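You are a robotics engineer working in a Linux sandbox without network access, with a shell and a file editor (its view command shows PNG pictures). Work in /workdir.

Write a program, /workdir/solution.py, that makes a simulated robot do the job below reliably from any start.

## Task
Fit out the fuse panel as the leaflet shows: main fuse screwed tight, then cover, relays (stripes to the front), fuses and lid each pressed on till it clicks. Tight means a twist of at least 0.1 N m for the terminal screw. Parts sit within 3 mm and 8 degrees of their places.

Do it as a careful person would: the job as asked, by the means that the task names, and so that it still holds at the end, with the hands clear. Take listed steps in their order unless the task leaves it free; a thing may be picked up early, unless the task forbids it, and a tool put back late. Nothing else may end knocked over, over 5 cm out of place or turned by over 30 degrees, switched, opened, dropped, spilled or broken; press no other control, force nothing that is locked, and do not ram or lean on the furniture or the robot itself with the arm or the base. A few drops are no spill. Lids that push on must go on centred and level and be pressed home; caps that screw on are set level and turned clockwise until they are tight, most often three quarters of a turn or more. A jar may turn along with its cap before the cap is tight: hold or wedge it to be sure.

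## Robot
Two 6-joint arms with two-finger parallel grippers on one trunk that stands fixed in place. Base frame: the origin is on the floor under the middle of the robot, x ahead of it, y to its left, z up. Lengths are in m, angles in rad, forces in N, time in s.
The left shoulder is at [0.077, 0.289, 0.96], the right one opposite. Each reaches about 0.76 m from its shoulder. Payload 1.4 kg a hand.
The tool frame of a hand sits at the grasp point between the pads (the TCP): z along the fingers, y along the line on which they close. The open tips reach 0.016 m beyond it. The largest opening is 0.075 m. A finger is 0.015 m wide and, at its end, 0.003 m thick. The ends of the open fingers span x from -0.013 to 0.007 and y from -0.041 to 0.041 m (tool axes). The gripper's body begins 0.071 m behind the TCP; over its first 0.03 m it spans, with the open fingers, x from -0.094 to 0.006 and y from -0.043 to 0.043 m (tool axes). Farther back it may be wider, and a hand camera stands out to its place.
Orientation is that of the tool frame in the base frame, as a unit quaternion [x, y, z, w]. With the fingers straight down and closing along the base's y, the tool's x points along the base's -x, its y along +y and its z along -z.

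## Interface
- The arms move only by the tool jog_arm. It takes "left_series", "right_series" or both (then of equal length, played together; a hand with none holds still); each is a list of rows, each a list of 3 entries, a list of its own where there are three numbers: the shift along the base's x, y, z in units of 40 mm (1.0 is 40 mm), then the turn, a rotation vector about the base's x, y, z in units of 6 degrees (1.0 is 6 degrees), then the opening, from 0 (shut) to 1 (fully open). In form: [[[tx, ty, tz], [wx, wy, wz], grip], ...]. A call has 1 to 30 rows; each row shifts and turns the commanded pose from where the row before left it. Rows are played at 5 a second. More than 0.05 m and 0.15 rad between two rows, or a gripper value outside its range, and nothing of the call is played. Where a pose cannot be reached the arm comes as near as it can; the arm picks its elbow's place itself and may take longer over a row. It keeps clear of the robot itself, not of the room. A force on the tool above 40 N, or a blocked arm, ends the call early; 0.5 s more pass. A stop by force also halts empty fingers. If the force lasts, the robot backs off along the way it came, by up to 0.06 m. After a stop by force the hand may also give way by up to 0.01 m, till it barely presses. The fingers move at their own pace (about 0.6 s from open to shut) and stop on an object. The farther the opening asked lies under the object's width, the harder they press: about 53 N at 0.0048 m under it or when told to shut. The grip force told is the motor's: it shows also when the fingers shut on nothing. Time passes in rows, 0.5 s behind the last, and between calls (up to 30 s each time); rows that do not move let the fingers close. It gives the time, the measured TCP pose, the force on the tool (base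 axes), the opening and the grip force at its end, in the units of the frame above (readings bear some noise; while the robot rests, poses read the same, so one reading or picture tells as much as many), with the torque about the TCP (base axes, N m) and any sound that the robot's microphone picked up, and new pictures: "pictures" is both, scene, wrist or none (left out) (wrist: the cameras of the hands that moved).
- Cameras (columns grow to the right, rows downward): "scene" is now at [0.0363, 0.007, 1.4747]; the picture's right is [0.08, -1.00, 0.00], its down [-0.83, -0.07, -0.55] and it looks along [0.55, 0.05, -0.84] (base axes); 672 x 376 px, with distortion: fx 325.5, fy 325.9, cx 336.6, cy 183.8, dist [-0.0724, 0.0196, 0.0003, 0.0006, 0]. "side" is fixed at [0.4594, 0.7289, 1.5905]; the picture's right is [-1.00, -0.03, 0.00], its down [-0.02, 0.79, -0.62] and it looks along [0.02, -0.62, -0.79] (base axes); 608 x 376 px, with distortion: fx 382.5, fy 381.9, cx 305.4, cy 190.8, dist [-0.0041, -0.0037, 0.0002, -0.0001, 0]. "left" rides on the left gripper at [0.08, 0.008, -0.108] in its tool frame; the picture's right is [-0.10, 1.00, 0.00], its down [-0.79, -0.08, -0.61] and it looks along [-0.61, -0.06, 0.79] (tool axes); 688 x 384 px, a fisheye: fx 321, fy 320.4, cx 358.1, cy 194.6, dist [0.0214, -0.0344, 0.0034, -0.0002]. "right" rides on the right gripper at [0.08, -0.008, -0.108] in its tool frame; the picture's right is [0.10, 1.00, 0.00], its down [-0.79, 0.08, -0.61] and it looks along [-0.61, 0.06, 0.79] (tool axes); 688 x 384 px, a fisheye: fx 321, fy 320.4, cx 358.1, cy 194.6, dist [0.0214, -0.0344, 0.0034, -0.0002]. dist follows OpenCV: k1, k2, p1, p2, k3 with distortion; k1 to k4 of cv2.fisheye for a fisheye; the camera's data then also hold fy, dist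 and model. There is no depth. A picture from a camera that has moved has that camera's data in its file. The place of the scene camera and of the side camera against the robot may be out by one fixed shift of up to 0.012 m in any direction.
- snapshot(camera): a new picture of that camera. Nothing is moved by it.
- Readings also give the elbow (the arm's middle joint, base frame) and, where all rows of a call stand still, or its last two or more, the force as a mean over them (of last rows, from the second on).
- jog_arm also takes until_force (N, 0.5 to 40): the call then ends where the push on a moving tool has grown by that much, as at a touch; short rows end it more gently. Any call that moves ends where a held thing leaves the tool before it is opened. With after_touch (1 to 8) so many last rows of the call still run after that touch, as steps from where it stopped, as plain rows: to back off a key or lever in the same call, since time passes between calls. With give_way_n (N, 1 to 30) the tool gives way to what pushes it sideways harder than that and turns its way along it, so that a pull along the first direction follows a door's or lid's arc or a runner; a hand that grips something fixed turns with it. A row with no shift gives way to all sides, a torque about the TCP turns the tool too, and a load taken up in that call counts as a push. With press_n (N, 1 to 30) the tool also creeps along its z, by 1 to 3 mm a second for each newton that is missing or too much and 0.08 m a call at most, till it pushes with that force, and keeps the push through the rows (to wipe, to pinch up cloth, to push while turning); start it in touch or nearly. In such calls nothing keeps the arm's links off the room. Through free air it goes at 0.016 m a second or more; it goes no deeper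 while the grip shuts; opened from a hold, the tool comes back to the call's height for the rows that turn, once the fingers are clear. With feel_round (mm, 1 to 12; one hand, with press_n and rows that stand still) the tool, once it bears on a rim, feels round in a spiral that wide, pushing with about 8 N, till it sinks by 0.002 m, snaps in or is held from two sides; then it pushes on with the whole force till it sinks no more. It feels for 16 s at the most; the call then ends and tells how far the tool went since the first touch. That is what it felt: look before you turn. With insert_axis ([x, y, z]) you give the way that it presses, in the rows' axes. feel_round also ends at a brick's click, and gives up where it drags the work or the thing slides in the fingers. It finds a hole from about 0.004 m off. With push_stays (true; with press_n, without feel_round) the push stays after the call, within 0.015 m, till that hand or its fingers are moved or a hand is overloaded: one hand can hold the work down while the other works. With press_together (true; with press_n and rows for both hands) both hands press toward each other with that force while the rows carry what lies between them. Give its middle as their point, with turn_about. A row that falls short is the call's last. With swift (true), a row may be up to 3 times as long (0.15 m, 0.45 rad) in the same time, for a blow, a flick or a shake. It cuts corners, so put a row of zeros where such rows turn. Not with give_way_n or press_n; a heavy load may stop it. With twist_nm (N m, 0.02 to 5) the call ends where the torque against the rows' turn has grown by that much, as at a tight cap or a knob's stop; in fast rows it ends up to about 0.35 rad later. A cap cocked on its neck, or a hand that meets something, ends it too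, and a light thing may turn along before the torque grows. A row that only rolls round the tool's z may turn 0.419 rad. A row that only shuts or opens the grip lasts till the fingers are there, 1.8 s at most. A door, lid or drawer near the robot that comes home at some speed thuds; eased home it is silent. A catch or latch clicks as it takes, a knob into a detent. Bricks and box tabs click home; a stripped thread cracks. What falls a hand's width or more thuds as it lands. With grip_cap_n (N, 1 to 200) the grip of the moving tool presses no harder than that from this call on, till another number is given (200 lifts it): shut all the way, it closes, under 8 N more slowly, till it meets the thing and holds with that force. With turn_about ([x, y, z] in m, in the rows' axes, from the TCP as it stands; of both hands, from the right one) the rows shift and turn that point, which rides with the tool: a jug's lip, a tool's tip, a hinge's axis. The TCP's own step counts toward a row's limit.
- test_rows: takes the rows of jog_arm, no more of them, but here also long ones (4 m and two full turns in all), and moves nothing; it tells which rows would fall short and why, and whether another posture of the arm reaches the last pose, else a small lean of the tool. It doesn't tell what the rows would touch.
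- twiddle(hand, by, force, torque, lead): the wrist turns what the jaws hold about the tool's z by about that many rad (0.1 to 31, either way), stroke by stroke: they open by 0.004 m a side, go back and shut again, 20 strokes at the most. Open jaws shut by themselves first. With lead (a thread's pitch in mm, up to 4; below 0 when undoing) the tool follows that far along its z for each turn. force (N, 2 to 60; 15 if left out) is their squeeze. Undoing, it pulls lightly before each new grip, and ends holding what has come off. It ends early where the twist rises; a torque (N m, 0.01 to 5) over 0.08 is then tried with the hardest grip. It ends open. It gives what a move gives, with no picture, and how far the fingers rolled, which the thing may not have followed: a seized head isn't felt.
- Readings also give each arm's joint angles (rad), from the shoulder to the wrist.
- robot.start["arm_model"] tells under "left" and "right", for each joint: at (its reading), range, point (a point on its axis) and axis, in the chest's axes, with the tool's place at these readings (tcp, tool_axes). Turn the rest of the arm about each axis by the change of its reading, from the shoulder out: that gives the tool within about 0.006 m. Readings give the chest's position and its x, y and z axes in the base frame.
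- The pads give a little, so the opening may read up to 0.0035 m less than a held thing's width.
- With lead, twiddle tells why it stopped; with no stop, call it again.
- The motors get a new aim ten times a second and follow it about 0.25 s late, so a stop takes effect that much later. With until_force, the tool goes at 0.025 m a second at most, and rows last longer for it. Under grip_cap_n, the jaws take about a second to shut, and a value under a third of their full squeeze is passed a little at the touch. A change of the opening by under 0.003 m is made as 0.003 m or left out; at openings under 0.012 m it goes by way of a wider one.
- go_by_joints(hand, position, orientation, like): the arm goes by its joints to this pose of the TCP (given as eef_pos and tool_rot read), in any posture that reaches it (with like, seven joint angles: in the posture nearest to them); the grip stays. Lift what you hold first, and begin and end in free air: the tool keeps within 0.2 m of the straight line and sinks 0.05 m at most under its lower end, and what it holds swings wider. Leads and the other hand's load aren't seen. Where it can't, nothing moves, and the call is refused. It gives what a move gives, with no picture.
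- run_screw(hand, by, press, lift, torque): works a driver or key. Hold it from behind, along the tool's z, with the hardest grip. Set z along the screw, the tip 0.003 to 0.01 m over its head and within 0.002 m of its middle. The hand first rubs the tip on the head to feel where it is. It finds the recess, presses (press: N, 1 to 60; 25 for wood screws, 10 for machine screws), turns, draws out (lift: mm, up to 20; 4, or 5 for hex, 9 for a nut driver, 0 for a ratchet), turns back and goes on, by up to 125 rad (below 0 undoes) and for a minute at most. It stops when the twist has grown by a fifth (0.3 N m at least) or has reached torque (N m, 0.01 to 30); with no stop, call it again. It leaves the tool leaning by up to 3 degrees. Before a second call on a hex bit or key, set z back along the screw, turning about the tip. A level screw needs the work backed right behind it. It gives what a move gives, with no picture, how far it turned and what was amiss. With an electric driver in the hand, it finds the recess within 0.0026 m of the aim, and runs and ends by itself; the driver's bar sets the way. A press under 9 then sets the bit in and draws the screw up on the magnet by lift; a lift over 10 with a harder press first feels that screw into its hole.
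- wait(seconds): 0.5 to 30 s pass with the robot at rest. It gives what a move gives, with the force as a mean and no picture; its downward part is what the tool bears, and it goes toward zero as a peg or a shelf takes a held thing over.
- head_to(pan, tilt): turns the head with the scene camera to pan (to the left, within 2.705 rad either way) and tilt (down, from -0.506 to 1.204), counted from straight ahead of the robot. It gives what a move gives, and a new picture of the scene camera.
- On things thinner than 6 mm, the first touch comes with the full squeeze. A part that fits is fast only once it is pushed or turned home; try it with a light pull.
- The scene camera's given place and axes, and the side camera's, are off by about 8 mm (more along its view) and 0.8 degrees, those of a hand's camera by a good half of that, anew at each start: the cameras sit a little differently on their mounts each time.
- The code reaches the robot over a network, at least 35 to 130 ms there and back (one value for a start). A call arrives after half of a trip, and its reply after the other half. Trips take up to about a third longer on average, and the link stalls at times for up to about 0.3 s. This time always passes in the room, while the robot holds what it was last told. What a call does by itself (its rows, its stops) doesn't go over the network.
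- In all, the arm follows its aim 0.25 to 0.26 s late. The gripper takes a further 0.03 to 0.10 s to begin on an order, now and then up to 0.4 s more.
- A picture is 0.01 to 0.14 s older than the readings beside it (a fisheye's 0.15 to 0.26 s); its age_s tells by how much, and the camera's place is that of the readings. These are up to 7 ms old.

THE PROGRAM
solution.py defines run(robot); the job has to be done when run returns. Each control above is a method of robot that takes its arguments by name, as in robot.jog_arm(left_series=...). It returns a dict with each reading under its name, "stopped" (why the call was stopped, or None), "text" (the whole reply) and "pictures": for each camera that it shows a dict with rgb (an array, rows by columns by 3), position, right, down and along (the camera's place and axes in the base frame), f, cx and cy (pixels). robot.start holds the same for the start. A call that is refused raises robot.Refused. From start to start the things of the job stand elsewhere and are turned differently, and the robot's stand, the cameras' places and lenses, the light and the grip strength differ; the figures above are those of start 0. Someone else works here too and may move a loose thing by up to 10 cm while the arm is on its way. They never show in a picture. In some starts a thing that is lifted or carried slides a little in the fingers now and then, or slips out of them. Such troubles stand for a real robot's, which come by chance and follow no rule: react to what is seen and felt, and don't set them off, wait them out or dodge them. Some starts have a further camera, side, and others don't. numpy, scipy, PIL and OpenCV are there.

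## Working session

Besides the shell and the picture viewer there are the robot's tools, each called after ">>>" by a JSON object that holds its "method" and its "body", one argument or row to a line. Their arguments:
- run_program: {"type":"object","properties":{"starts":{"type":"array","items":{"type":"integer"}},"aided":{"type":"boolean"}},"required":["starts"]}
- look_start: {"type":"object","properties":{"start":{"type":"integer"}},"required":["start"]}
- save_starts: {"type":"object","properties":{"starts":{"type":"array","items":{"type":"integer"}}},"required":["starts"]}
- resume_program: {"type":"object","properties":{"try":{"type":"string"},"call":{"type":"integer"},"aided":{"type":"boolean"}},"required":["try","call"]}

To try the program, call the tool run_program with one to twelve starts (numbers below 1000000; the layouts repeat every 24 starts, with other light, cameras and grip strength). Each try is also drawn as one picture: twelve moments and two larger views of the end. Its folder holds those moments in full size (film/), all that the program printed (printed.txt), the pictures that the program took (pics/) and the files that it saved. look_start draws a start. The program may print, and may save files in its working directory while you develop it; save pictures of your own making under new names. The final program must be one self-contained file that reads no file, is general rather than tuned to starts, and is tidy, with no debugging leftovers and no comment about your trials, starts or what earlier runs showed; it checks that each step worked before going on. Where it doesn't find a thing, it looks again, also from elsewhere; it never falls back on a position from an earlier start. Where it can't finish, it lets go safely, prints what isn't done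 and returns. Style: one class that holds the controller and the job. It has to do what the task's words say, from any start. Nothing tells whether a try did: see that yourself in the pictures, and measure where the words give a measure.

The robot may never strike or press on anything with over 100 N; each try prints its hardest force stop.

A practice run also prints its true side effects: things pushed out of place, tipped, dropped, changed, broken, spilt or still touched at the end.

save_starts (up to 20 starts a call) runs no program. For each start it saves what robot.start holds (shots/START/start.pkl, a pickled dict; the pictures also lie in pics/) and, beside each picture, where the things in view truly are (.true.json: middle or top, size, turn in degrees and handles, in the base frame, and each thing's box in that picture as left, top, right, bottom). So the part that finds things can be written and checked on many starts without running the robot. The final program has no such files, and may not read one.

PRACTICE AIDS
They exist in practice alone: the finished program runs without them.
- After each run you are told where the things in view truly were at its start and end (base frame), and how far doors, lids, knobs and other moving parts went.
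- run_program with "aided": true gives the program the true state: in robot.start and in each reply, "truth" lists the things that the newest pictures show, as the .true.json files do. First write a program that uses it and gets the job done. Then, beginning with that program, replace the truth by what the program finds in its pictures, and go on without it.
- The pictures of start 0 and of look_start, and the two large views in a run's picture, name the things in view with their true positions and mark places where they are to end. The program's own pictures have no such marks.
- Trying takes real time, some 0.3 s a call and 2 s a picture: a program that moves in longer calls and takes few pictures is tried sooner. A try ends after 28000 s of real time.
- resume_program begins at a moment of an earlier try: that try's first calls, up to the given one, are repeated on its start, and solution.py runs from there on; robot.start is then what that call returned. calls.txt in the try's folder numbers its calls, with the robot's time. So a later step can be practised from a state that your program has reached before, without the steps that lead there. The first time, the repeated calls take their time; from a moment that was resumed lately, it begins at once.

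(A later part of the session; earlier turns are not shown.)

```bash
cd /workdir; cat dev/ctl.py
```

```text
from models import *

CAMERA_MOUNT = {"right": frame((0.0800, -0.0077, -0.1070), turn((-0.534, -0.484, 1.4157))),
                "left": frame((0.0800, 0.0078, -0.1060), turn((-0.496, -0.547, 1.6020)))}
JITTER = spread(0.8, 0.17)
FUSE_RACK = (("orange", "green", "orange", "yellow"), ("yellow", "blue", "green", "red"))
RELAY_RACK = (("white", "blue"), ("white", "brown"))


class Trouble(Exception):
    pass


class Base:
    def __init__(self, robot):
        self.robot = robot
        self.now = robot.start
        self.grip = {hand: 1.0 for hand in SIDE}
        self.aim = {hand: self.reading(hand) for hand in SIDE}
        self.sag = {hand: np.zeros(6) for hand in SIDE}
        self.errors = {hand: ARM_GUESS.copy() for hand in SIDE}
        self.doubt = {hand: np.diag(ARM_DOUBT ** 2) for hand in SIDE}
        self.local = {hand: np.eye(4) for hand in SIDE}
        self.mount = dict(CAMERA_MOUNT)
        self.clicked = False
        self.learnt = set()
        self.things = {}
        self.add("panel", panel_model(), at=flat(z=PLATE))
        for name, part in (("fuse rack", rack_model(159.3)), ("relay rack", rack_model(119.6)), ("tray", tray_model()),
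                           ("cover", cover_model()), ("lid", lid_model()), ("stand", stand_model()),
                           ("leaflet", leaflet_model())):
            self.add(name, part, at=flat(z=TABLE))
        self.add("driver", driver_model(), "stand", flat(0, 0, 6.5 * MM))
        self.add("main fuse", main_fuse_model(), "tray", flat(0, 0, 20 * MM))
        for k, x in enumerate((22, -22)):
            self.add(f"screw {k}", screw_model(), "tray", flat(x * MM, -58 * MM, 23.5 * MM))
        for r, row in enumerate(FUSE_RACK):
            for c, colour in enumerate(row):
                self.add(f"fuse {r}{c}", fuse_model(colour), "fuse rack", flat(0.024 - 0.048 * r, 0.054 - 0.036 * c, 0.026))
        for r, row in enumerate(RELAY_RACK):
            for c, colour in enumerate(row):
                self.add(f"relay {r}{c}", relay_model(colour), "relay rack", flat(0.026 - 0.052 * r, 0.03 - 0.06 * c, 0.026, c * (2 * r - 1) * np.pi / 2))

    def note(self, *words):
        pass

    # ------------------------------------------------------------ what is where
    def add(self, name, part, on=None, at=None):
        self.things[name] = SimpleNamespace(name=name, model=part, on=on, at=at, surveyed=None, fast=False, lost=False,
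                                            found=name[-1].isdigit(), askew=False, slid=False, home=None, goal=None, tilt=None)

    def pose(self, name):
        if name is None or name in SIDE:
            return np.eye(4) if name is None else self.tool(name)
        return self.pose(self.things[name].on) @ self.things[name].at

    def root(self, name):
        on = self.things[name].on
        return name if on is None or on in SIDE else self.root(on)

    def attach(self, name, on, pose=None):
        thing = self.things[name]
        thing.on, thing.at = on, inverse(self.pose(on)) @ (self.pose(name) if pose is None else pose)

    def assembly(self, name, without=()):
        return joined((np.eye(4), self.things[name].model), *[(thing.at, self.assembly(thing.name, without))
                      for thing in self.things.values() if thing.on == name and thing.name not in without])

    def held(self, hand):
        return next((thing for thing in self.things.values() if thing.on == hand), None)

    def bulk(self, name):
        return [(self.pose(name) @ inner, corners) for inner, corners in self.things[name].model.bulk]

    def obstacles(self, without=()):
        return [part for name, thing in self.things.items()
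                if thing.on not in SIDE and not thing.lost and name not in without for part in self.bulk(name)]

    # ------------------------------------------------------------ the arms
    def reading(self, hand):
        return frame(self.now[f"{hand}_eef_pos"], Rotation.from_quat(self.now[f"{hand}_tool_rot"]).as_matrix())

    def opening(self, hand):
        return self.now[f"{hand}_opening"]

    def tool(self, hand):
        return self.local[hand] @ true_tool(hand, self.reading(hand), self.errors[hand])

    def as_read(self, hand, goal, rounds=3):
        """What the arm reads when its tool is truly at goal."""
        goal = read = inverse(self.local[hand]) @ goal
        for _ in range(rounds):
            read = nudged(read, gap(true_tool(hand, read, self.errors[hand]), goal))
        return read

    def play(self, hand, poses, still=0, look=False, **options):
        """Takes the hand's aim through poses (as read), one a row where a row can go that far."""
        path, pace = [self.aim[hand]], 3 if options.get("swift") else 1
        for pose in poses:
            path += straight(path[-1], pose, 0.048 * pace, 0.145 * pace)
        steps = [gap(a, b) for a, b in zip(path, path[1:])]
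        if look and steps and np.linalg.norm(steps[-1][:3]) > 6 * MM:
            # A sudden stop leaves the arm swinging, the more so the farther it reaches.
            steps[-1:] = 0.7 * steps[-1], 0.3 * steps[-1]
            still = max(still, 1 + (np.linalg.norm(path[-1][:3, 3] - arm_base(hand)) > 0.66))
        steps += [np.zeros(6)] * max(still, look)
        rows = [[(step[:3] / 0.04).tolist(), (step[3:] / (6 * DEG)).tolist(), self.grip[hand]] for step in steps]
        self.aim[hand] = path[-1]
        while rows:
            batch, rows = rows[:30], rows[30:]
            pictures = {"pictures": "wrist"} if look and not rows else {}
            self.now = self.robot.jog_arm(**{f"{hand}_series": batch}, **options, **pictures)
            self.clicked |= "snap" in self.now["text"] or "click" in self.now["text"]
            if self.now["stopped"]:
                self.aim[hand] = nudged(self.reading(hand), self.sag[hand])
                self.check_grip(hand)
                break
        return self.now["stopped"]

    def trim(self, hand, share):
        """Takes up a share of the gap that sag and friction leave between the aim and the arm."""
        change = share * gap(self.aim[hand], self.reading(hand))
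        self.aim[hand], self.sag[hand] = nudged(self.aim[hand], change), self.sag[hand] + change

    def set_opening(self, hand, opening):
        self.grip[hand] = float(opening / FULL_OPENING)
        self.play(hand, [], 1)

    def move(self, hand, goal, step=0.02, trim=0.6, **options):
        self.trim(hand, trim)
        return self.play(hand, straight(self.aim[hand], self.as_read(hand, goal), step), **options)

    def miss(self, hand, goal, point=(0, 0, 0.016)):
        return gap(self.tool(hand) @ frame(point), goal @ frame(point))

    def clearance(self, hand, tools, opening, boxes, load=None):
        points, room = hand_points(opening)
        if load is not None:
            extra = carry(load.at, box_points(load.model))
            points, room = np.vstack([points, extra]), np.r_[room, np.zeros(len(extra))]
        return min((distances(carry(tool, points), boxes) - room).min() for tool in tools)

    def travel(self, hand, goal, look=False):
        """Goes to goal over the top of whatever is in the way."""
        self.trim(hand, 0.7)
        start, end, boxes = self.aim[hand], self.as_read(hand, goal), self.obstacles()
        best = None
        for lift in (0, 0.015, 0.03, 0.05, 0.075, 0.1, 0.13):
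            height = min(start[2, 3], end[2, 3]) + lift
            up, down = (raised(pose, max(height - pose[2, 3], 0)) for pose in (start, end))
            across = swept(hand, up, down)
            truly = [true_tool(hand, pose, self.errors[hand]) for pose in across]
            tools = [pose for a, b in zip(truly, truly[1:]) for pose in straight(a, b, 0.012)] or truly
            room = self.clearance(hand, tools, max(self.opening(hand), self.grip[hand] * FULL_OPENING), boxes, self.held(hand))
            if best is None or room > best[0]:
                best = room, (straight(start, up) if height > start[2, 3] else []) + across + (straight(down, end) if height > end[2, 3] else [])
            if room > 0.02:
                break
        self.note("travel room", best[0] / MM, "lift", lift)
        if best[0] < -3 * MM or joint_margin(hand, end) < -0.15:
            raise Trouble(f"the {hand} arm has no free way to its goal")
        path = [start]
        for pose in best[1]:
            path += straight(path[-1], arm_chain(hand, within_limits(hand, pose))[0], 0.045, 0.14)
        if self.play(hand, path[1:], look=look):
            if self.held(hand):
                self.play(hand, [], 3)
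            raise Trouble(f"the {hand} arm was stopped on its way: {self.now['stopped']}")

    def park(self, hand):
        goal = leaning((0.25, -0.47 * SIDE[hand], 0.97))
        if np.linalg.norm(gap(self.tool(hand), goal)[:3]) > 0.05:
            self.travel(hand, goal)

    # ------------------------------------------------------------ seeing
    def wrist_view(self, hand):
        if hand not in (self.now.get("pictures") or ()):
            self.play(hand, [], look=True)
        view = make_view(self.now["pictures"][hand])
        view.hand, view.read, view.opening = hand, self.reading(hand), self.opening(hand)
        self.aim_view(view, self.tool(hand))
        hulls = hand_hulls(view.opening)
        view.shade = np.zeros(view.rgb.shape[:2], np.float32)
        for hull in hulls:
            self.shade(view, carry(self.tool(hand), hull))
        return view

    def aim_view(self, view, tool):
        view.pose = tool @ self.mount[view.hand]
        view.blockers = [hull_solid(carry(tool, hull), 0.8 * MM) for hull in hand_hulls(view.opening)]

    def shade(self, view, points):
        middles = (points[:, None] + points[None]).reshape(-1, 3) / 2
        cv2.fillConvexPoly(view.shade, cv2.convexHull(np.round(project(view, middles)).astype(np.int32)), 1.0)

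    def find_mount(self, hand):
        """Finds where the hand's camera truly sits, from the outline of the fingers in its pictures."""
        tool, doubt, found = np.eye(4), spread(6, 0.5), 0
        for opening in (0.075, 0.04, 0.02, 0.06, 0.03):
            self.grip[hand] = opening / FULL_OPENING
            self.play(hand, [], 2, look=True)
            view = self.wrist_view(hand)
            view.pose, view.blockers = CAMERA_MOUNT[hand], []
            shifts = [(0, 0, 0)] if found else [(0, 0, 0), *(np.vstack([np.eye(3), -np.eye(3)]) * 7 * MM)]
            fits = [fit_edges(view, finger_model(view.opening), tool, doubt, start=frame(shift) @ tool,
                              reaches=(4, 3, 2, 2) if found else (14, 10, 7, 5, 3, 2, 2)) for shift in shifts]
            fit = max(fits, key=lambda fit: fit.match)
            self.note("mount", hand, fit.match, gap(np.eye(4), fit.pose) / MM)
            if fit.match > 0.65:
                tool, doubt, found = fit.pose, np.linalg.inv(np.linalg.inv(doubt) + fit.information), found + 1
            if found == 2:
                self.mount[hand] = inverse(tool) @ CAMERA_MOUNT[hand]
                return
        raise Trouble(f"the {hand} camera does not show the fingers")

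    def survey(self):
        """Finds roughly, with the scene camera, the things that stand on the table."""
        for hand in SIDE:
            self.park(hand)
        self.now = self.robot.head_to(pan=0.0, tilt=0.95)
        view = make_view(self.now["pictures"]["scene"])
        view.shade = np.zeros(view.rgb.shape[:2], np.float32)
        for name in ("panel", "leaflet", "stand", "fuse rack", "relay rack", "tray", "cover", "lid"):
            thing, part = self.things[name], self.assembly(name)
            if thing.on is None and not thing.lost and (thing.surveyed is None or name not in ("panel", "leaflet")):
                yaws = np.arange(-30, 31, 2) if name in ("panel", "leaflet") else np.arange(-90, 90, 6)
                around, span = flat(0.58, 0, thing.at[2, 3]), np.array([0.33, 0.56])
                if thing.surveyed is not None:
                    around, span, yaws = thing.at, 0.14, yaw_of(thing.at) / DEG + np.arange(-48, 49, 6)
                pose, score = search(view, part, around, span, yaws * DEG, 3 * MM)
                self.note("survey", name, pose[:2, 3], yaw_of(pose) / DEG, score)
                if thing.surveyed is None or np.linalg.norm(gap(thing.surveyed, pose)[:2]) > 0.008:
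                    thing.at, thing.surveyed, thing.found = pose, pose, False
            for inner, corners in part.bulk:
                self.shade(view, carry(self.pose(name) @ inner, np.array(np.meshgrid(*corners.T)).reshape(3, -1).T))

    def blockers(self, without):
        return [planes for name, thing in self.things.items() if name not in without and self.root(name) not in without
                and name not in ("leaflet",) for planes in solids_of(thing.model, self.pose(name), -0.5 * MM)]

    def locate(self, view, name, without=(), span=0.02, learn=True, within=np.inf):
        """Fits a thing that stands on the table to a hand's picture, and learns from it how the arm errs."""
        hand, thing, part = view.hand, self.things[name], self.assembly(name, without)
        errors, before = self.errors[hand], self.local[hand]
        self.local[hand] = np.eye(4)
        tool = true_tool(hand, view.read, errors)
        self.aim_view(view, tool)
        slopes = np.array([gap(tool, true_tool(hand, view.read, errors + 1e-6 * row)) / 1e-6 for row in np.eye(len(errors))]).T
        blockers = self.blockers([name]) + [planes for other in without for planes in solids_of(self.things[other].model, self.pose(other), -1 * MM)]

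        def starts():
            yield thing.at, NARROW
            yield thing.at, WIDE
            yaws = yaw_of(thing.at) + (np.arange(-6, 7, 2) if name == "panel" else np.arange(-45, 46, 5)) * DEG
            for sought in [self.assembly(name)] + [part] * (len(without) > 0):
                for height in (0, -0.012, 0.012) if name == "panel" else (0,):
                    yield search(view, sought, raised(thing.at, height), span, yaws, 2 * MM)[0], WIDE
            for hop in HOPS if name != "panel" else ():
                yield levelled(best[0].pose, thing.at[2, 3]) @ hop, NARROW

        best = None
        for start, reaches in starts():
            prior = thing.at if name == "panel" else start
            over = lever(tool[:3, 3], prior[:3, 3])
            doubt = over @ (slopes @ self.doubt[hand] @ slopes.T + JITTER) @ over.T
            if name != "panel":
                doubt += spread(np.array([6, 6, 0.2]), np.array([0.1, 0.1, 4]))
            fit = fit_edges(view, part, prior, doubt, blockers, start, reaches)
            if best is None or merit(fit) > merit(best[0]):
                best = fit, prior, over, doubt
            if fit.match > (0.62 if span < 0.04 else 0.75) and fit.count > 60:
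                break
        fit, prior, over, doubt = best
        self.note("locate", name, fit.match, fit.count, gap(thing.at, fit.pose)[:3] / MM, gap(thing.at, fit.pose)[3:] / DEG)
        self.shown(view, part, fit.pose, blockers)
        shift = np.linalg.norm(carry(fit.pose @ inverse(thing.at), tool[:3, 3]) - tool[:3, 3])
        self.note("   shift", shift / MM)
        enough = 0.36 if shift < 3 * MM and fit.count > 80 else 0.52 if name == "panel" and shift > 5 * MM else 0.44
        if fit.match < enough or fit.count < 30 or shift > within:
            self.local[hand] = before
            self.aim_view(view, self.tool(hand))
            return False
        gain = learn * self.doubt[hand] @ (over @ slopes).T @ np.linalg.inv(doubt)
        self.errors[hand] = errors - gain @ gap(prior, fit.pose)
        self.doubt[hand] = self.doubt[hand] - gain @ (doubt - np.linalg.inv(np.linalg.inv(doubt) + fit.information)) @ gain.T
        seen = true_tool(hand, view.read, self.errors[hand]) @ inverse(tool) @ fit.pose
        if name != "panel":
            thing.at = levelled(seen, thing.at[2, 3])
        self.local[hand] = thing.at @ inverse(seen)
        self.aim_view(view, self.tool(hand))
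        return True

    def shown(self, view, part, pose, blockers=()):
        pass

    def reachable(self, hand, goal):
        return joint_margin(hand, self.as_read(hand, goal, 1))

    def learn_arm(self, hand):
        """Looks at the panel from a few sides."""
        panel, side, learnt = self.pose("panel"), SIDE[hand], 0
        for x, y, z, heading, tilt in ((-30, 20, 140, 10, 10), (-10, 40, 90, 45, 25), (-10, 60, 70, -25, 30), (0, 20, 60, 20, 45),
                                       (-60, 0, 170, 0, 15), (-40, 80, 110, 30, 20), (-20, 0, 100, 0, 30)):
            place = carry(panel, np.array([x, -side * y, z]) * MM)
            goal = next((pose for pose in (leaning(place, side * heading * DEG, (tilt + more) * DEG) for more in range(0, 40, 5))
                         if self.reachable(hand, pose) > 0.1), None)
            if goal is None:
                continue
            self.travel(hand, goal, look=True)
            learnt += self.locate(self.wrist_view(hand), "panel", self.loose_on("panel"), 0.05 if learnt < 2 else 0.02)
            if learnt == 4:
                self.learnt.add(hand)
                self.things["panel"].found = True
                return
        raise Trouble(f"the {hand} camera does not find the panel")
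```

```bash
cd /workdir; sed -n 1,400p dev/job.py
```

```text
from ctl import *

CORNER = np.array([6, 0, 17.3]) * MM


def sizes(sides, play=0.7, stray=1.2, **millimetres):
    return SimpleNamespace(sides=sides, play=play * MM, stray=stray * MM, **{key: value * MM for key, value in millimetres.items()})


# For each kind of part: from how many sides it can be taken, its width there, its top and foot, how deep the fingers
# take it, the heights over its seat at which it first hovers and at which it sticks if amiss, its play in the seat,
# and how far it may stray along the fingers unseen.
KINDS = {
    "main": sizes(2, width=18.6, top=10.5, foot=-3.8, depth=9, hover=25, entry=2.7),
    "screw": sizes(24, width=11.0, top=4.5, foot=-11.5, depth=7.4, hover=25, entry=6, play=1.1, stray=3.2),
    "driver": sizes(4, width=33.8, top=95, foot=0, depth=35, hover=50, entry=33.5),
    "cover": sizes(2, width=28.8, top=29.3, foot=0, depth=15, hover=38, entry=17),
    "relay": sizes(4, width=27.5, top=26, foot=-11, depth=14, hover=32, entry=11),
    "fuse": sizes(2, width=8.7, top=21.8, foot=-12.5, depth=13, hover=32, entry=12.5),
    "lid": sizes(2, width=69.4, top=63.9, foot=0, depth=13, hover=48, entry=8.4),
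}

# The places on the panel, as the leaflet shows them.
POSTS = [flat(x * MM, -113 * MM, 15.3 * MM) for x in (25.4, -25.4)]
RELAY_PLACES = [("blue", 24, -24), ("white", 24, -70), ("white", -24, -24), ("brown", -24, -70)]
FUSE_PLACES = [("green", 24, 112), ("yellow", 24, 81), ("red", 24, 50), ("orange", 24, 19),
               ("blue", -24, 112), ("orange", -24, 81), ("yellow", -24, 50), ("green", -24, 19)]
SLIDES = [(0, 5, 0), (0, -5, 0), (5, 0, 0), (-5, 0, 0), (0, 0, 10), (0, 0, -10), (0, 0, 20), (0, 0, -20)]
TILTS = (*range(0, 51, 5), 53, 55, *range(57, 64))
THREAD, HEAD, STROKE, TIGHT = 5.7 * MM, 4.5 * MM, 98 * DEG, 0.27


def kind(name):
    return KINDS[name.split()[0]]


def both_ways(x, y, z):
    return [flat(x * MM, y * MM, z * MM, yaw) for yaw in (0, np.pi)]


def colour_of(part):
    return part.spots[0][0]


def pinch(floor, ahead, heading, tilt):
    """The tool pose at which the fingers' lowest corner is at the height floor and so far ahead of the z axis."""
    tool = leaning((0, 0, 0), 0, tilt)
    return flat(yaw=heading) @ frame(np.array([ahead, 0, floor]) - carry(tool, CORNER)) @ tool


def grasp_of(name, heading, tilt, depth):
    size = kind(name)
    if name == "driver":
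        return leaning((0, 0, 73 * MM), heading, tilt)
    ahead = depth / 2 * np.tan(tilt) - 6 * MM / np.cos(tilt)
    if size is KINDS["screw"]:
        ahead = -3.5 * MM / np.tan(2 * max(tilt, 20 * DEG))
    return pinch(size.top - depth, ahead, heading, tilt)


def viewpoint(hand, point, height, heading, tilt, slant):
    """The tool pose, so high over the table, from which the camera sees point at slant to the fingers."""
    tool = leaning((0, 0, TABLE + height), 0, tilt)
    eye = carry(tool, CAMERA_MOUNT[hand][:3, 3])
    return flat(*point[:2], 0, heading) @ flat(-eye[0] - (eye[2] - point[2]) * np.tan(tilt + slant)) @ tool


def tilt_of(tool):
    return np.arccos(np.clip(-tool[2, 2], -1, 1))


def heading_of(tool):
    return np.arctan2(-tool[0, 1], tool[1, 1])


def cramp(margin):
    return 3 * max(0.45 - margin, 0) + 6 * max(0.2 - margin, 0)


def eased(start, end, count):
    share = np.arange(1, count + 1) / count
    return start + (end - start) * (share / 2 + (1 - np.cos(np.pi * share)) / 4)


class Job(Base):
    # ------------------------------------------------------------ finding the parts
    def fit_part(self, view, name, doubt, reaches=NARROW, start=None, prior=None):
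        prior = self.pose(name) if prior is None else prior
        blockers = [planes for other, thing in self.things.items() if other not in (name, "leaflet")
                    for planes in solids_of(thing.model, self.pose(other), 0.3 * MM)]
        fit = fit_edges(view, self.things[name].model, prior, doubt, blockers, start, reaches)
        self.note("fit", name, fit.match, fit.count, gap(np.eye(4), inverse(prior) @ fit.pose) / ([MM] * 3 + [DEG] * 3))
        self.shown(view, self.things[name].model, fit.pose, blockers)
        return fit

    def loose_on(self, root):
        return [name for name, thing in self.things.items() if thing.on == root and not thing.found]

    def use(self, hand):
        """Takes the other hand out of the way, and gets to know this one."""
        self.park("left" if hand == "right" else "right")
        if hand not in self.learnt:
            self.learn_arm(hand)

    def look_round(self, point, height=0.125):
        """Pictures of a point from a few sides, by the nearer hand's camera."""
        hand = min(SIDE, key=lambda hand: np.linalg.norm(point - arm_base(hand)))
        self.use(hand)
        away, self.grip[hand] = point - arm_base(hand), 1.0
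        for swing, rise in ((0, 0), (20, 0.03), (-20, -0.005)):
            poses = (viewpoint(hand, point, height + rise, np.arctan2(away[1], away[0]) + swing * DEG, tilt * DEG, slant * DEG)
                     for slant in range(19, 45, 3) for tilt in (10, 15, 20, 25, 30))
            self.travel(hand, next(pose for pose in poses if self.reachable(hand, pose) > 0.15), look=True)
            yield self.wrist_view(hand)

    def overlook(self, root):
        """Finds a thing that stands on the table, and what it carries."""
        points = box_points(self.things[root].model)
        for view in self.look_round(carry(self.pose(root), (points.min(0) + points.max(0)) / 2)):
            if self.locate(view, root, self.loose_on(root), span=0.05):
                for name in self.loose_on(root):
                    self.fit_loose(view, name)
                if root.endswith("rack"):
                    self.read_rack(view, root)
                self.things[root].found = True
                return
        raise Trouble(f"the {root} is not where it was seen")

    def read_rack(self, view, rack):
        """Tells the parts in a rack apart by their colours, and finds on which side a relay has its stripe."""
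        parts = [thing for thing in self.things.values() if thing.on == rack]
        models = [thing.model for thing in parts]

        def shows(thing, corners, yaw=0.0):
            points = [point for _, point, _ in painted(None, corners, (5, 5, 1), inset=0)]
            return sample(view.rgb, project(view, carry(self.pose(thing.name) @ flat(yaw=yaw), points))[None])[0]

        tops = [shows(thing, box(18, 5, (kind(thing.name).top / MM,) * 2)) for thing in parts]
        fits = np.array([[likeness(view, colour_of(part), top).mean() for part in models] for top in tops])
        self.note("colours", np.diag(fits), fits.max(1))
        for row, column in zip(*linear_sum_assignment(fits + 0.2 * np.eye(len(parts)), maximize=True)):
            parts[row].model = models[column]
        for thing in parts if rack == "relay rack" else ():
            light = [shows(thing, box((-10.5, -8.7), 12, (26, 26)), side * np.pi / 2).mean() for side in range(4)]
            self.note("stripe", thing.name, np.array(light))
            thing.at = thing.at @ flat(yaw=np.argmin(np.multiply(light, (0.7, 1, 1, 1))) * np.pi / 2)

    def fit_lying(self, view, name, starts, doubt):
        """The best fit of a part that lies loose, from the starts and from hops off the best one so far."""
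        def fit_from(start):
            return self.fit_part(view, name, spread(*doubt, start[:3, :3]), prior=start)

        best = max(map(fit_from, starts), key=merit)
        for hop in HOPS:
            if best.match < 0.65:
                best = max(best, fit_from(best.pose @ hop), key=merit)
        return best

    def fit_loose(self, view, name):
        """Finds how the driver stands in its hole, or how a part lies on another thing."""
        thing, pose = self.things[name], self.pose(name)
        if name == "driver":
            over = lever(carry(pose, (0, 0, 0.02)), pose[:3, 3])
            doubt = over @ spread(np.array([1.5, 1.5, 1]), np.array([1.5, 1.5, 30])) @ over.T
            fit = max((self.fit_part(view, name, doubt, prior=pose @ flat(yaw=yaw * DEG)) for yaw in range(-60, 91, 30)), key=lambda fit: fit.match)
        else:
            seen = search(view, thing.model, pose, 0.025, yaw_of(pose) + np.arange(-16, 17, 8) * DEG, MM)[0]
            doubt = ([3, 3, 2], [2, 5, 6]) if thing.askew else ([3, 3, 0.7], [0.5, 2, 6])
            fit = self.fit_lying(view, name, [pose, seen], np.array(doubt))
        if fit.match > 0.35:
            self.attach(name, thing.on, fit.pose)
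            thing.askew |= thing.on == "tray" and np.hypot(*thing.at[:2, 3]) > 6 * MM

    def find_upright(self, view, name):
        """Looks near a thing's last place for it, standing on the table or on another thing."""
        thing, table = self.things[name], TABLE - kind(name).foot
        boxes, points = self.obstacles([name]), box_points(thing.model)
        starts = [search(view, thing.model, levelled(thing.at, table + level), 0.12, np.arange(-90, 90, 6) * DEG, 2 * MM)[0]
                  for level in np.arange(0, 0.065, 0.006)]
        starts = [start for start in starts if abs(distances(carry(start, points), boxes).min()) < 5 * MM]
        fit = starts and self.fit_lying(view, name, starts, np.array([[4, 4, 2], [3, 3, 8]]))
        if not fit or fit.match < 0.5:
            return False
        thing.at, thing.found, thing.askew = levelled(fit.pose, table), False, fit.pose[2, 3] > table + 6 * MM
        if thing.askew:
            under = min(self.things.keys() - {name}, key=lambda other: distances(carry(fit.pose, points), self.bulk(other)).min())
            self.attach(name, self.root(under), fit.pose)
        return True

    def find_at_home(self, view, name):
        """Looks whether a part has fallen back into its hole. Of a screw, only the next grasp tells."""
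        thing = self.things[name]
        holder, seat = thing.home
        if not (holder and self.locate(view, holder, span=0.05)):
            return False
        if len(thing.model.marks) and self.fit_part(view, name, spread(1.5, 2), prior=self.pose(holder) @ seat).match < 0.5:
            return False
        thing.on, thing.at = thing.home
        return True

    def find_again(self, name):
        """Looks from a few sides for a thing that has slipped out of the fingers."""
        find = self.find_upright if name in ("main fuse", "cover", "lid") else self.find_at_home
        if not any(find(view, name) for view in self.look_round(np.r_[self.pose(name)[:2, 3], TABLE + 0.02], 0.16)):
            raise Trouble(f"the {name} is lost")
        self.things[name].lost = False

    def sight(self, hand, name, learn=True, span=0.02):
        """Makes sure of where a thing is, from close by. A picture that surprises is taken again: the arm may have shaken."""
        root = self.root(name)
        loose = self.loose_on(root)
        for within in (4.5 * MM, np.inf, np.inf):
            if within > 1:
                self.play(hand, [], 2, look=True)
            view = self.wrist_view(hand)
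            if len(visible_marks(view, self.assembly(root, loose), self.pose(root), self.blockers([root]))) < 55:
                self.note("out of sight", root)
                return view
            if self.locate(view, root, loose, span, learn, within):
                if name in loose and name != "driver":
                    self.fit_loose(view, name)
                return view
        self.things[root].found = False
        raise Trouble(f"the {root} does not show where it should")

    def check_grip(self, hand):
        thing = self.held(hand)
        if thing and self.opening(hand) < kind(thing.name).width - 5 * MM:
            self.attach(thing.name, None)
            thing.lost = True
            self.set_opening(hand, min(kind(thing.name).width + 7 * MM, FULL_OPENING))
            raise Trouble(f"the {thing.name} has left the fingers")

    def check_hold(self, hand):
        """Finds from the hand's picture how the held thing now sits in the fingers."""
        self.check_grip(hand)
        thing, tool = self.held(hand), self.tool(hand)
        if not len(thing.model.marks):
            return
        view, pose, axes = self.wrist_view(hand), self.pose(thing.name), turn((0, 0, heading_of(tool)))
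        pads = frame(carry(tool, (0, 0, 0.008)), axes)
        over = lever(pads[:3, 3], pose[:3, 3])

        def fit_within(shift, angle, reaches, ahead=0, up=0, pivot=0):
            start = pads @ frame((ahead * MM, 0, up * MM), turn((0, pivot * DEG, 0))) @ inverse(pads) @ pose
            return self.fit_part(view, thing.name, over @ spread(np.array(shift), np.array(angle), axes) @ over.T, reaches, start)

        def fit_freely(shift, angle, enough, starts):
            fits = [fit_within(shift, angle, WIDE + (2, 2))]
            if fits[0].match < enough:
                fits += [fit_within(shift, angle, WIDE + (2, 2), *start) for start in starts]
            return max(fits, key=lambda fit: merit(fit) * (1.1 if fit is fits[0] else 1))

        if thing.name == "driver":
            fit = fit_freely((8, 1, 8), (1, 10, 1), 0.7, SLIDES)
        else:
            # The camera looks along the pads: of a small thing it can tell only how far up or down it has slid.
            large = thing.name == "lid"
            fit = fit_within((0.3, 0.4, 0.8), (1.5, 2.5, 1.5) if large else (0.2, 0.2, 0.2), NARROW)
            slid = (fit_freely((2.5, 0.8, 3), (3, 6, 3), 0.55 * (fit.match < 0.55), SLIDES) if large else
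                    fit_freely((0.4, 0.5, 3), (0.2, 0.2, 0.2), 0.55 * (fit.match < 0.55), SLIDES[:2]))
            if merit(slid) > 1.55 * merit(fit) and np.linalg.norm(gap(fit.pose, slid.pose)[:3]) > 1.5 * MM:
                self.note("SLID", gap(fit.pose, slid.pose)[:3] / MM, gap(fit.pose, slid.pose)[3:] / DEG)
                fit, thing.slid = slid, True
        if fit.match > 0.4:
            self.attach(thing.name, hand, fit.pose)

    # ------------------------------------------------------------ choosing a grasp
    def grasps(self, name, pose, tilts=TILTS, skews=(0,), backs=(0,)):
        """The grasps of a thing at pose that an arm can reach, the best first. Taken askew, the main fuse is held
        from corner to corner, while the cover turns as the fingers shut. A grasp may also lie nearer to the thing's end."""
        size, options = kind(name), []
        for hand, side, tilt, skew, back in itertools.product(SIDE, range(size.sides), np.array(tilts) * DEG, np.array(skews) * DEG, backs):
            spot = flat(yaw=side * 2 * np.pi / size.sides) @ flat(-back)
            depth = 9 * MM if skew else size.depth
            grasp, hold = (spot @ grasp_of(name, share * skew, tilt, depth) for share in (1, 0.25))
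            across = (size.width + (depth * np.tan(tilt) + 12 * MM * np.cos(tilt)) * abs(np.sin(skew))) / np.cos(skew)
            least = size.width
            if skew and name == "main fuse":
                grasp = hold = spot @ pinch(size.top - depth, MM, skew, tilt)
                across = least = size.width * np.cos(skew) + 27.8 * MM * abs(np.sin(skew))
            if joint_margin(hand, pose @ grasp) > -0.3 and across < 70 * MM:
                margin = min(self.reachable(hand, raised(pose @ grasp, lift)) for lift in (0, 0.04))
                if margin > 0.04:
                    options.append(SimpleNamespace(
                        hand=hand, grasp=grasp, hold=hold, tilt=tilt, skew=skew, margin=margin, widths=(least - 5 * MM, across + 2.5 * MM),
                        opening=min(across + 11 * MM, FULL_OPENING), cost=cramp(margin) + abs(tilt - 15 * DEG) + 2.5 * abs(skew) + 10 * back))
        return sorted(options, key=lambda option: option.cost)

    def roomy(self, option, tool, boxes):
        return self.clearance(option.hand, [tool], option.opening, boxes) > 0.3 * MM

    def plan(self, name, pose, seats, grasps=None):
        """The best grasp with which a hand can take the thing from pose to one of the seats, or None."""
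        best, boxes = None, self.obstacles([name])
        for option in self.grasps(name, pose) if grasps is None else grasps:
            if best and option.cost > best.cost:
                break
            if self.roomy(option, pose @ option.grasp, boxes):
                eye, top = carry(pose @ option.grasp, CAMERA_MOUNT[option.hand][:3, 3]), carry(pose, (0, 0, kind(name).top))
                blind = distances(np.linspace(eye, top, 16)[:12] + (0, 0, 0.02), boxes).min() < 8 * MM
                for seat in seats:
                    if joint_margin(option.hand, seat @ option.hold) > -0.3:
                        margin = min(self.reachable(option.hand, raised(seat @ option.hold, lift)) for lift in (0, 0.04))
                        cost = option.cost + cramp(margin) + 0.6 * blind
                        if margin > 0.04 and (best is None or cost < best.cost) and self.roomy(option, seat @ option.hold, boxes):
                            best = SimpleNamespace(**{**vars(option), "cost": cost}, seat=seat)
        return best

    def stopovers(self, name):
        """On what the thing could be set down to be taken anew, and a list of poses for each place there."""
        if name == "main fuse":
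            return "panel", [[self.pose("panel") @ flat(0, y * MM, -kind(name).foot, yaw * DEG) for yaw in range(0, 360, 15)]
                             for y in (-47, 0, 35)]
        return None, self.free_spots(name) if name.split()[0] in ("cover", "relay", "lid") else []

    def free_spots(self, name):
        panel = self.pose("panel")
        spots = np.array([(panel[0, 3] + x, panel[1, 3] + y, TABLE) for x in np.arange(-0.16, 0.15, 0.02) for y in np.arange(-0.5, 0.51, 0.02)])
        columns = [(pose, corners + [[0, 0, -1], [0, 0, 1]]) for pose, corners in self.obstacles([name, "leaflet"])]
        room = distances(spots + (0, 0, 0.2), columns) - np.linalg.norm(box_points(self.things[name].model)[:, :2], axis=1).max()
        base = min((arm_base(hand) for hand in SIDE), key=lambda base: np.linalg.norm(base - self.pose(name)[:3, 3]))
        away = (spots - base)[:, :2]
        cost = np.linalg.norm(spots - self.pose(name)[:3, 3], axis=1) + 2 * np.abs(np.hypot(*away.T) - 0.5) - 3 * np.minimum(room, 0.04)
        yaws = [(side + swing) * DEG for side in range(0, 360, 360 // min(kind(name).sides, 4)) for swing in (-25, 0, 25)]
        return [[flat(*spots[k, :2], TABLE - kind(name).foot, np.arctan2(*away[k, ::-1]) + yaw) for yaw in yaws]
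                for k in np.argsort(cost) if room[k] > 0.012][:60:3]

    def plan_stopover(self, name, seats):
        """A plan that sets the thing down, nearer or turned, so that it can go on from there to a seat."""
        pose, boxes, plans = self.pose(name), self.obstacles([name]), []
        rough = {"cover": (range(-50, 51, 10), (0, 11 * MM, 22 * MM)), "main fuse": ((0, 45, -45, 56, -56, 67, -67), (0,))}
        grasps = self.grasps(name, pose, TILTS[4:], *rough[name]) if name in rough else self.grasps(name, pose)
        grasps = list(itertools.islice((option for option in grasps if self.roomy(option, pose @ option.grasp, boxes)), 8))
        holder, places = self.stopovers(name)
        for poses in places:
            for stopover in poses:
                first = self.plan(name, pose, [stopover], grasps)
                second = first and self.plan(name, stopover, seats)
                if second:
                    plans.append((first.cost + second.cost, SimpleNamespace(**vars(first), holder=holder)))
            if len(plans) > 8:
                break
        return min(plans, key=lambda plan: plan[0])[1] if plans else None

    # ------------------------------------------------------------ taking, setting down and pressing
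    def pick(self, name, plan):
        hand, size = plan.hand, kind(name)
        self.note("pick", name, hand, "tilt", plan.tilt / DEG, "heading", heading_of(self.pose(name) @ plan.grasp) / DEG, "margin", plan.margin)
        self.use(hand)
        self.grip[hand] = plan.opening / FULL_OPENING
        expected = self.pose(name)
        tool = expected @ plan.grasp
        self.travel(hand, tool @ flat(z=-0.075) if name == "driver" else raised(tool, size.depth + 0.022), look=True)
        self.sight(hand, name, span=0.02 if self.root(name) == "panel" else 0.11)
        change = gap(expected, self.pose(name))
        if np.linalg.norm(change[:3]) > 0.012 or abs(change[5]) > 8 * DEG or self.reachable(hand, self.pose(name) @ plan.grasp) < 0.02:
            self.note("MOVED", name, change[:3] / MM, change[5] / DEG)
            return
        self.move(hand, raised(self.pose(name) @ plan.grasp, min(size.depth + 3 * MM, 0.018)), look=True)
        self.sight(hand, name)
        self.trim(hand, 0.6)
        self.play(hand, [self.as_read(hand, raised(self.pose(name) @ plan.grasp, height))
                         for height in np.linspace(min(size.depth, 0.015), -0.5 * MM, 4)], look=size is KINDS["screw"])
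        if size is KINDS["screw"]:
            self.centre_on(hand, name, plan.grasp)
        if np.linalg.norm(gap(self.pose(name) @ plan.grasp, self.tool(hand))[:3]) > 4 * MM:
            raise Trouble(f"the fingers did not get round the {name}")
        self.grip[hand] = 0.0
        if plan.skew:
            self.play(hand, [], 6, grip_cap_n=5)
            self.force(hand, "gently")
        self.play(hand, [], 1, grip_cap_n=200)
        self.force(hand, "shut")
        if not plan.widths[0] < self.opening(hand) < plan.widths[1]:
            self.set_opening(hand, plan.opening)
            raise Trouble(f"the fingers did not shut on the {name}")
        # The pads centre and square the thing; along them it stays as it was met.
        off = gap(np.eye(4), inverse(self.pose(name) @ plan.grasp) @ self.tool(hand))
        self.note("hold", name, off[:3] / MM, off[3:] / DEG)
        thing, at = self.things[name], inverse(plan.hold @ nudged(np.eye(4), off * (1, 0, 1, 0, 1, 0)))
        # The driver's handle is a little oblong: the opening tells which way round it is held.
        spin = flat(yaw=np.pi / 2 * (name == "driver" and (self.opening(hand) > 32 * MM) != (abs(at[1, 0]) > 0.7)))
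        thing.home, thing.on, thing.at = (thing.on, thing.at @ spin), hand, at @ spin
        thing.tilt, thing.slid = plan.tilt, False
        self.move(hand, raised(self.tool(hand), size.entry + 6 * MM), 8 * MM, trim=1)
        self.check_grip(hand)

    def centre_on(self, hand, name, grasp):
        """Brings the open fingers, as the camera shows them, evenly round a thing that one of them alone would tip."""
        for count in range(4):
            self.locate(self.wrist_view(hand), self.root(name), self.loose_on(self.root(name)), learn=False, within=4 * MM)
            off = gap(self.tool(hand), self.pose(name) @ grasp)[:3] @ turn((0, 0, heading_of(self.tool(hand))))
            self.note("centre", off / MM)
            if count == 3 or (np.abs(off) < np.array([1.2, 0.7, 0.9]) * MM).all():
                return
            self.move(hand, self.pose(name) @ grasp, trim=1, still=2, look=True)

    def holding(self, hand, pose, force=0.0):
        """The aim that puts the held thing at pose and pushes it down with force."""
```

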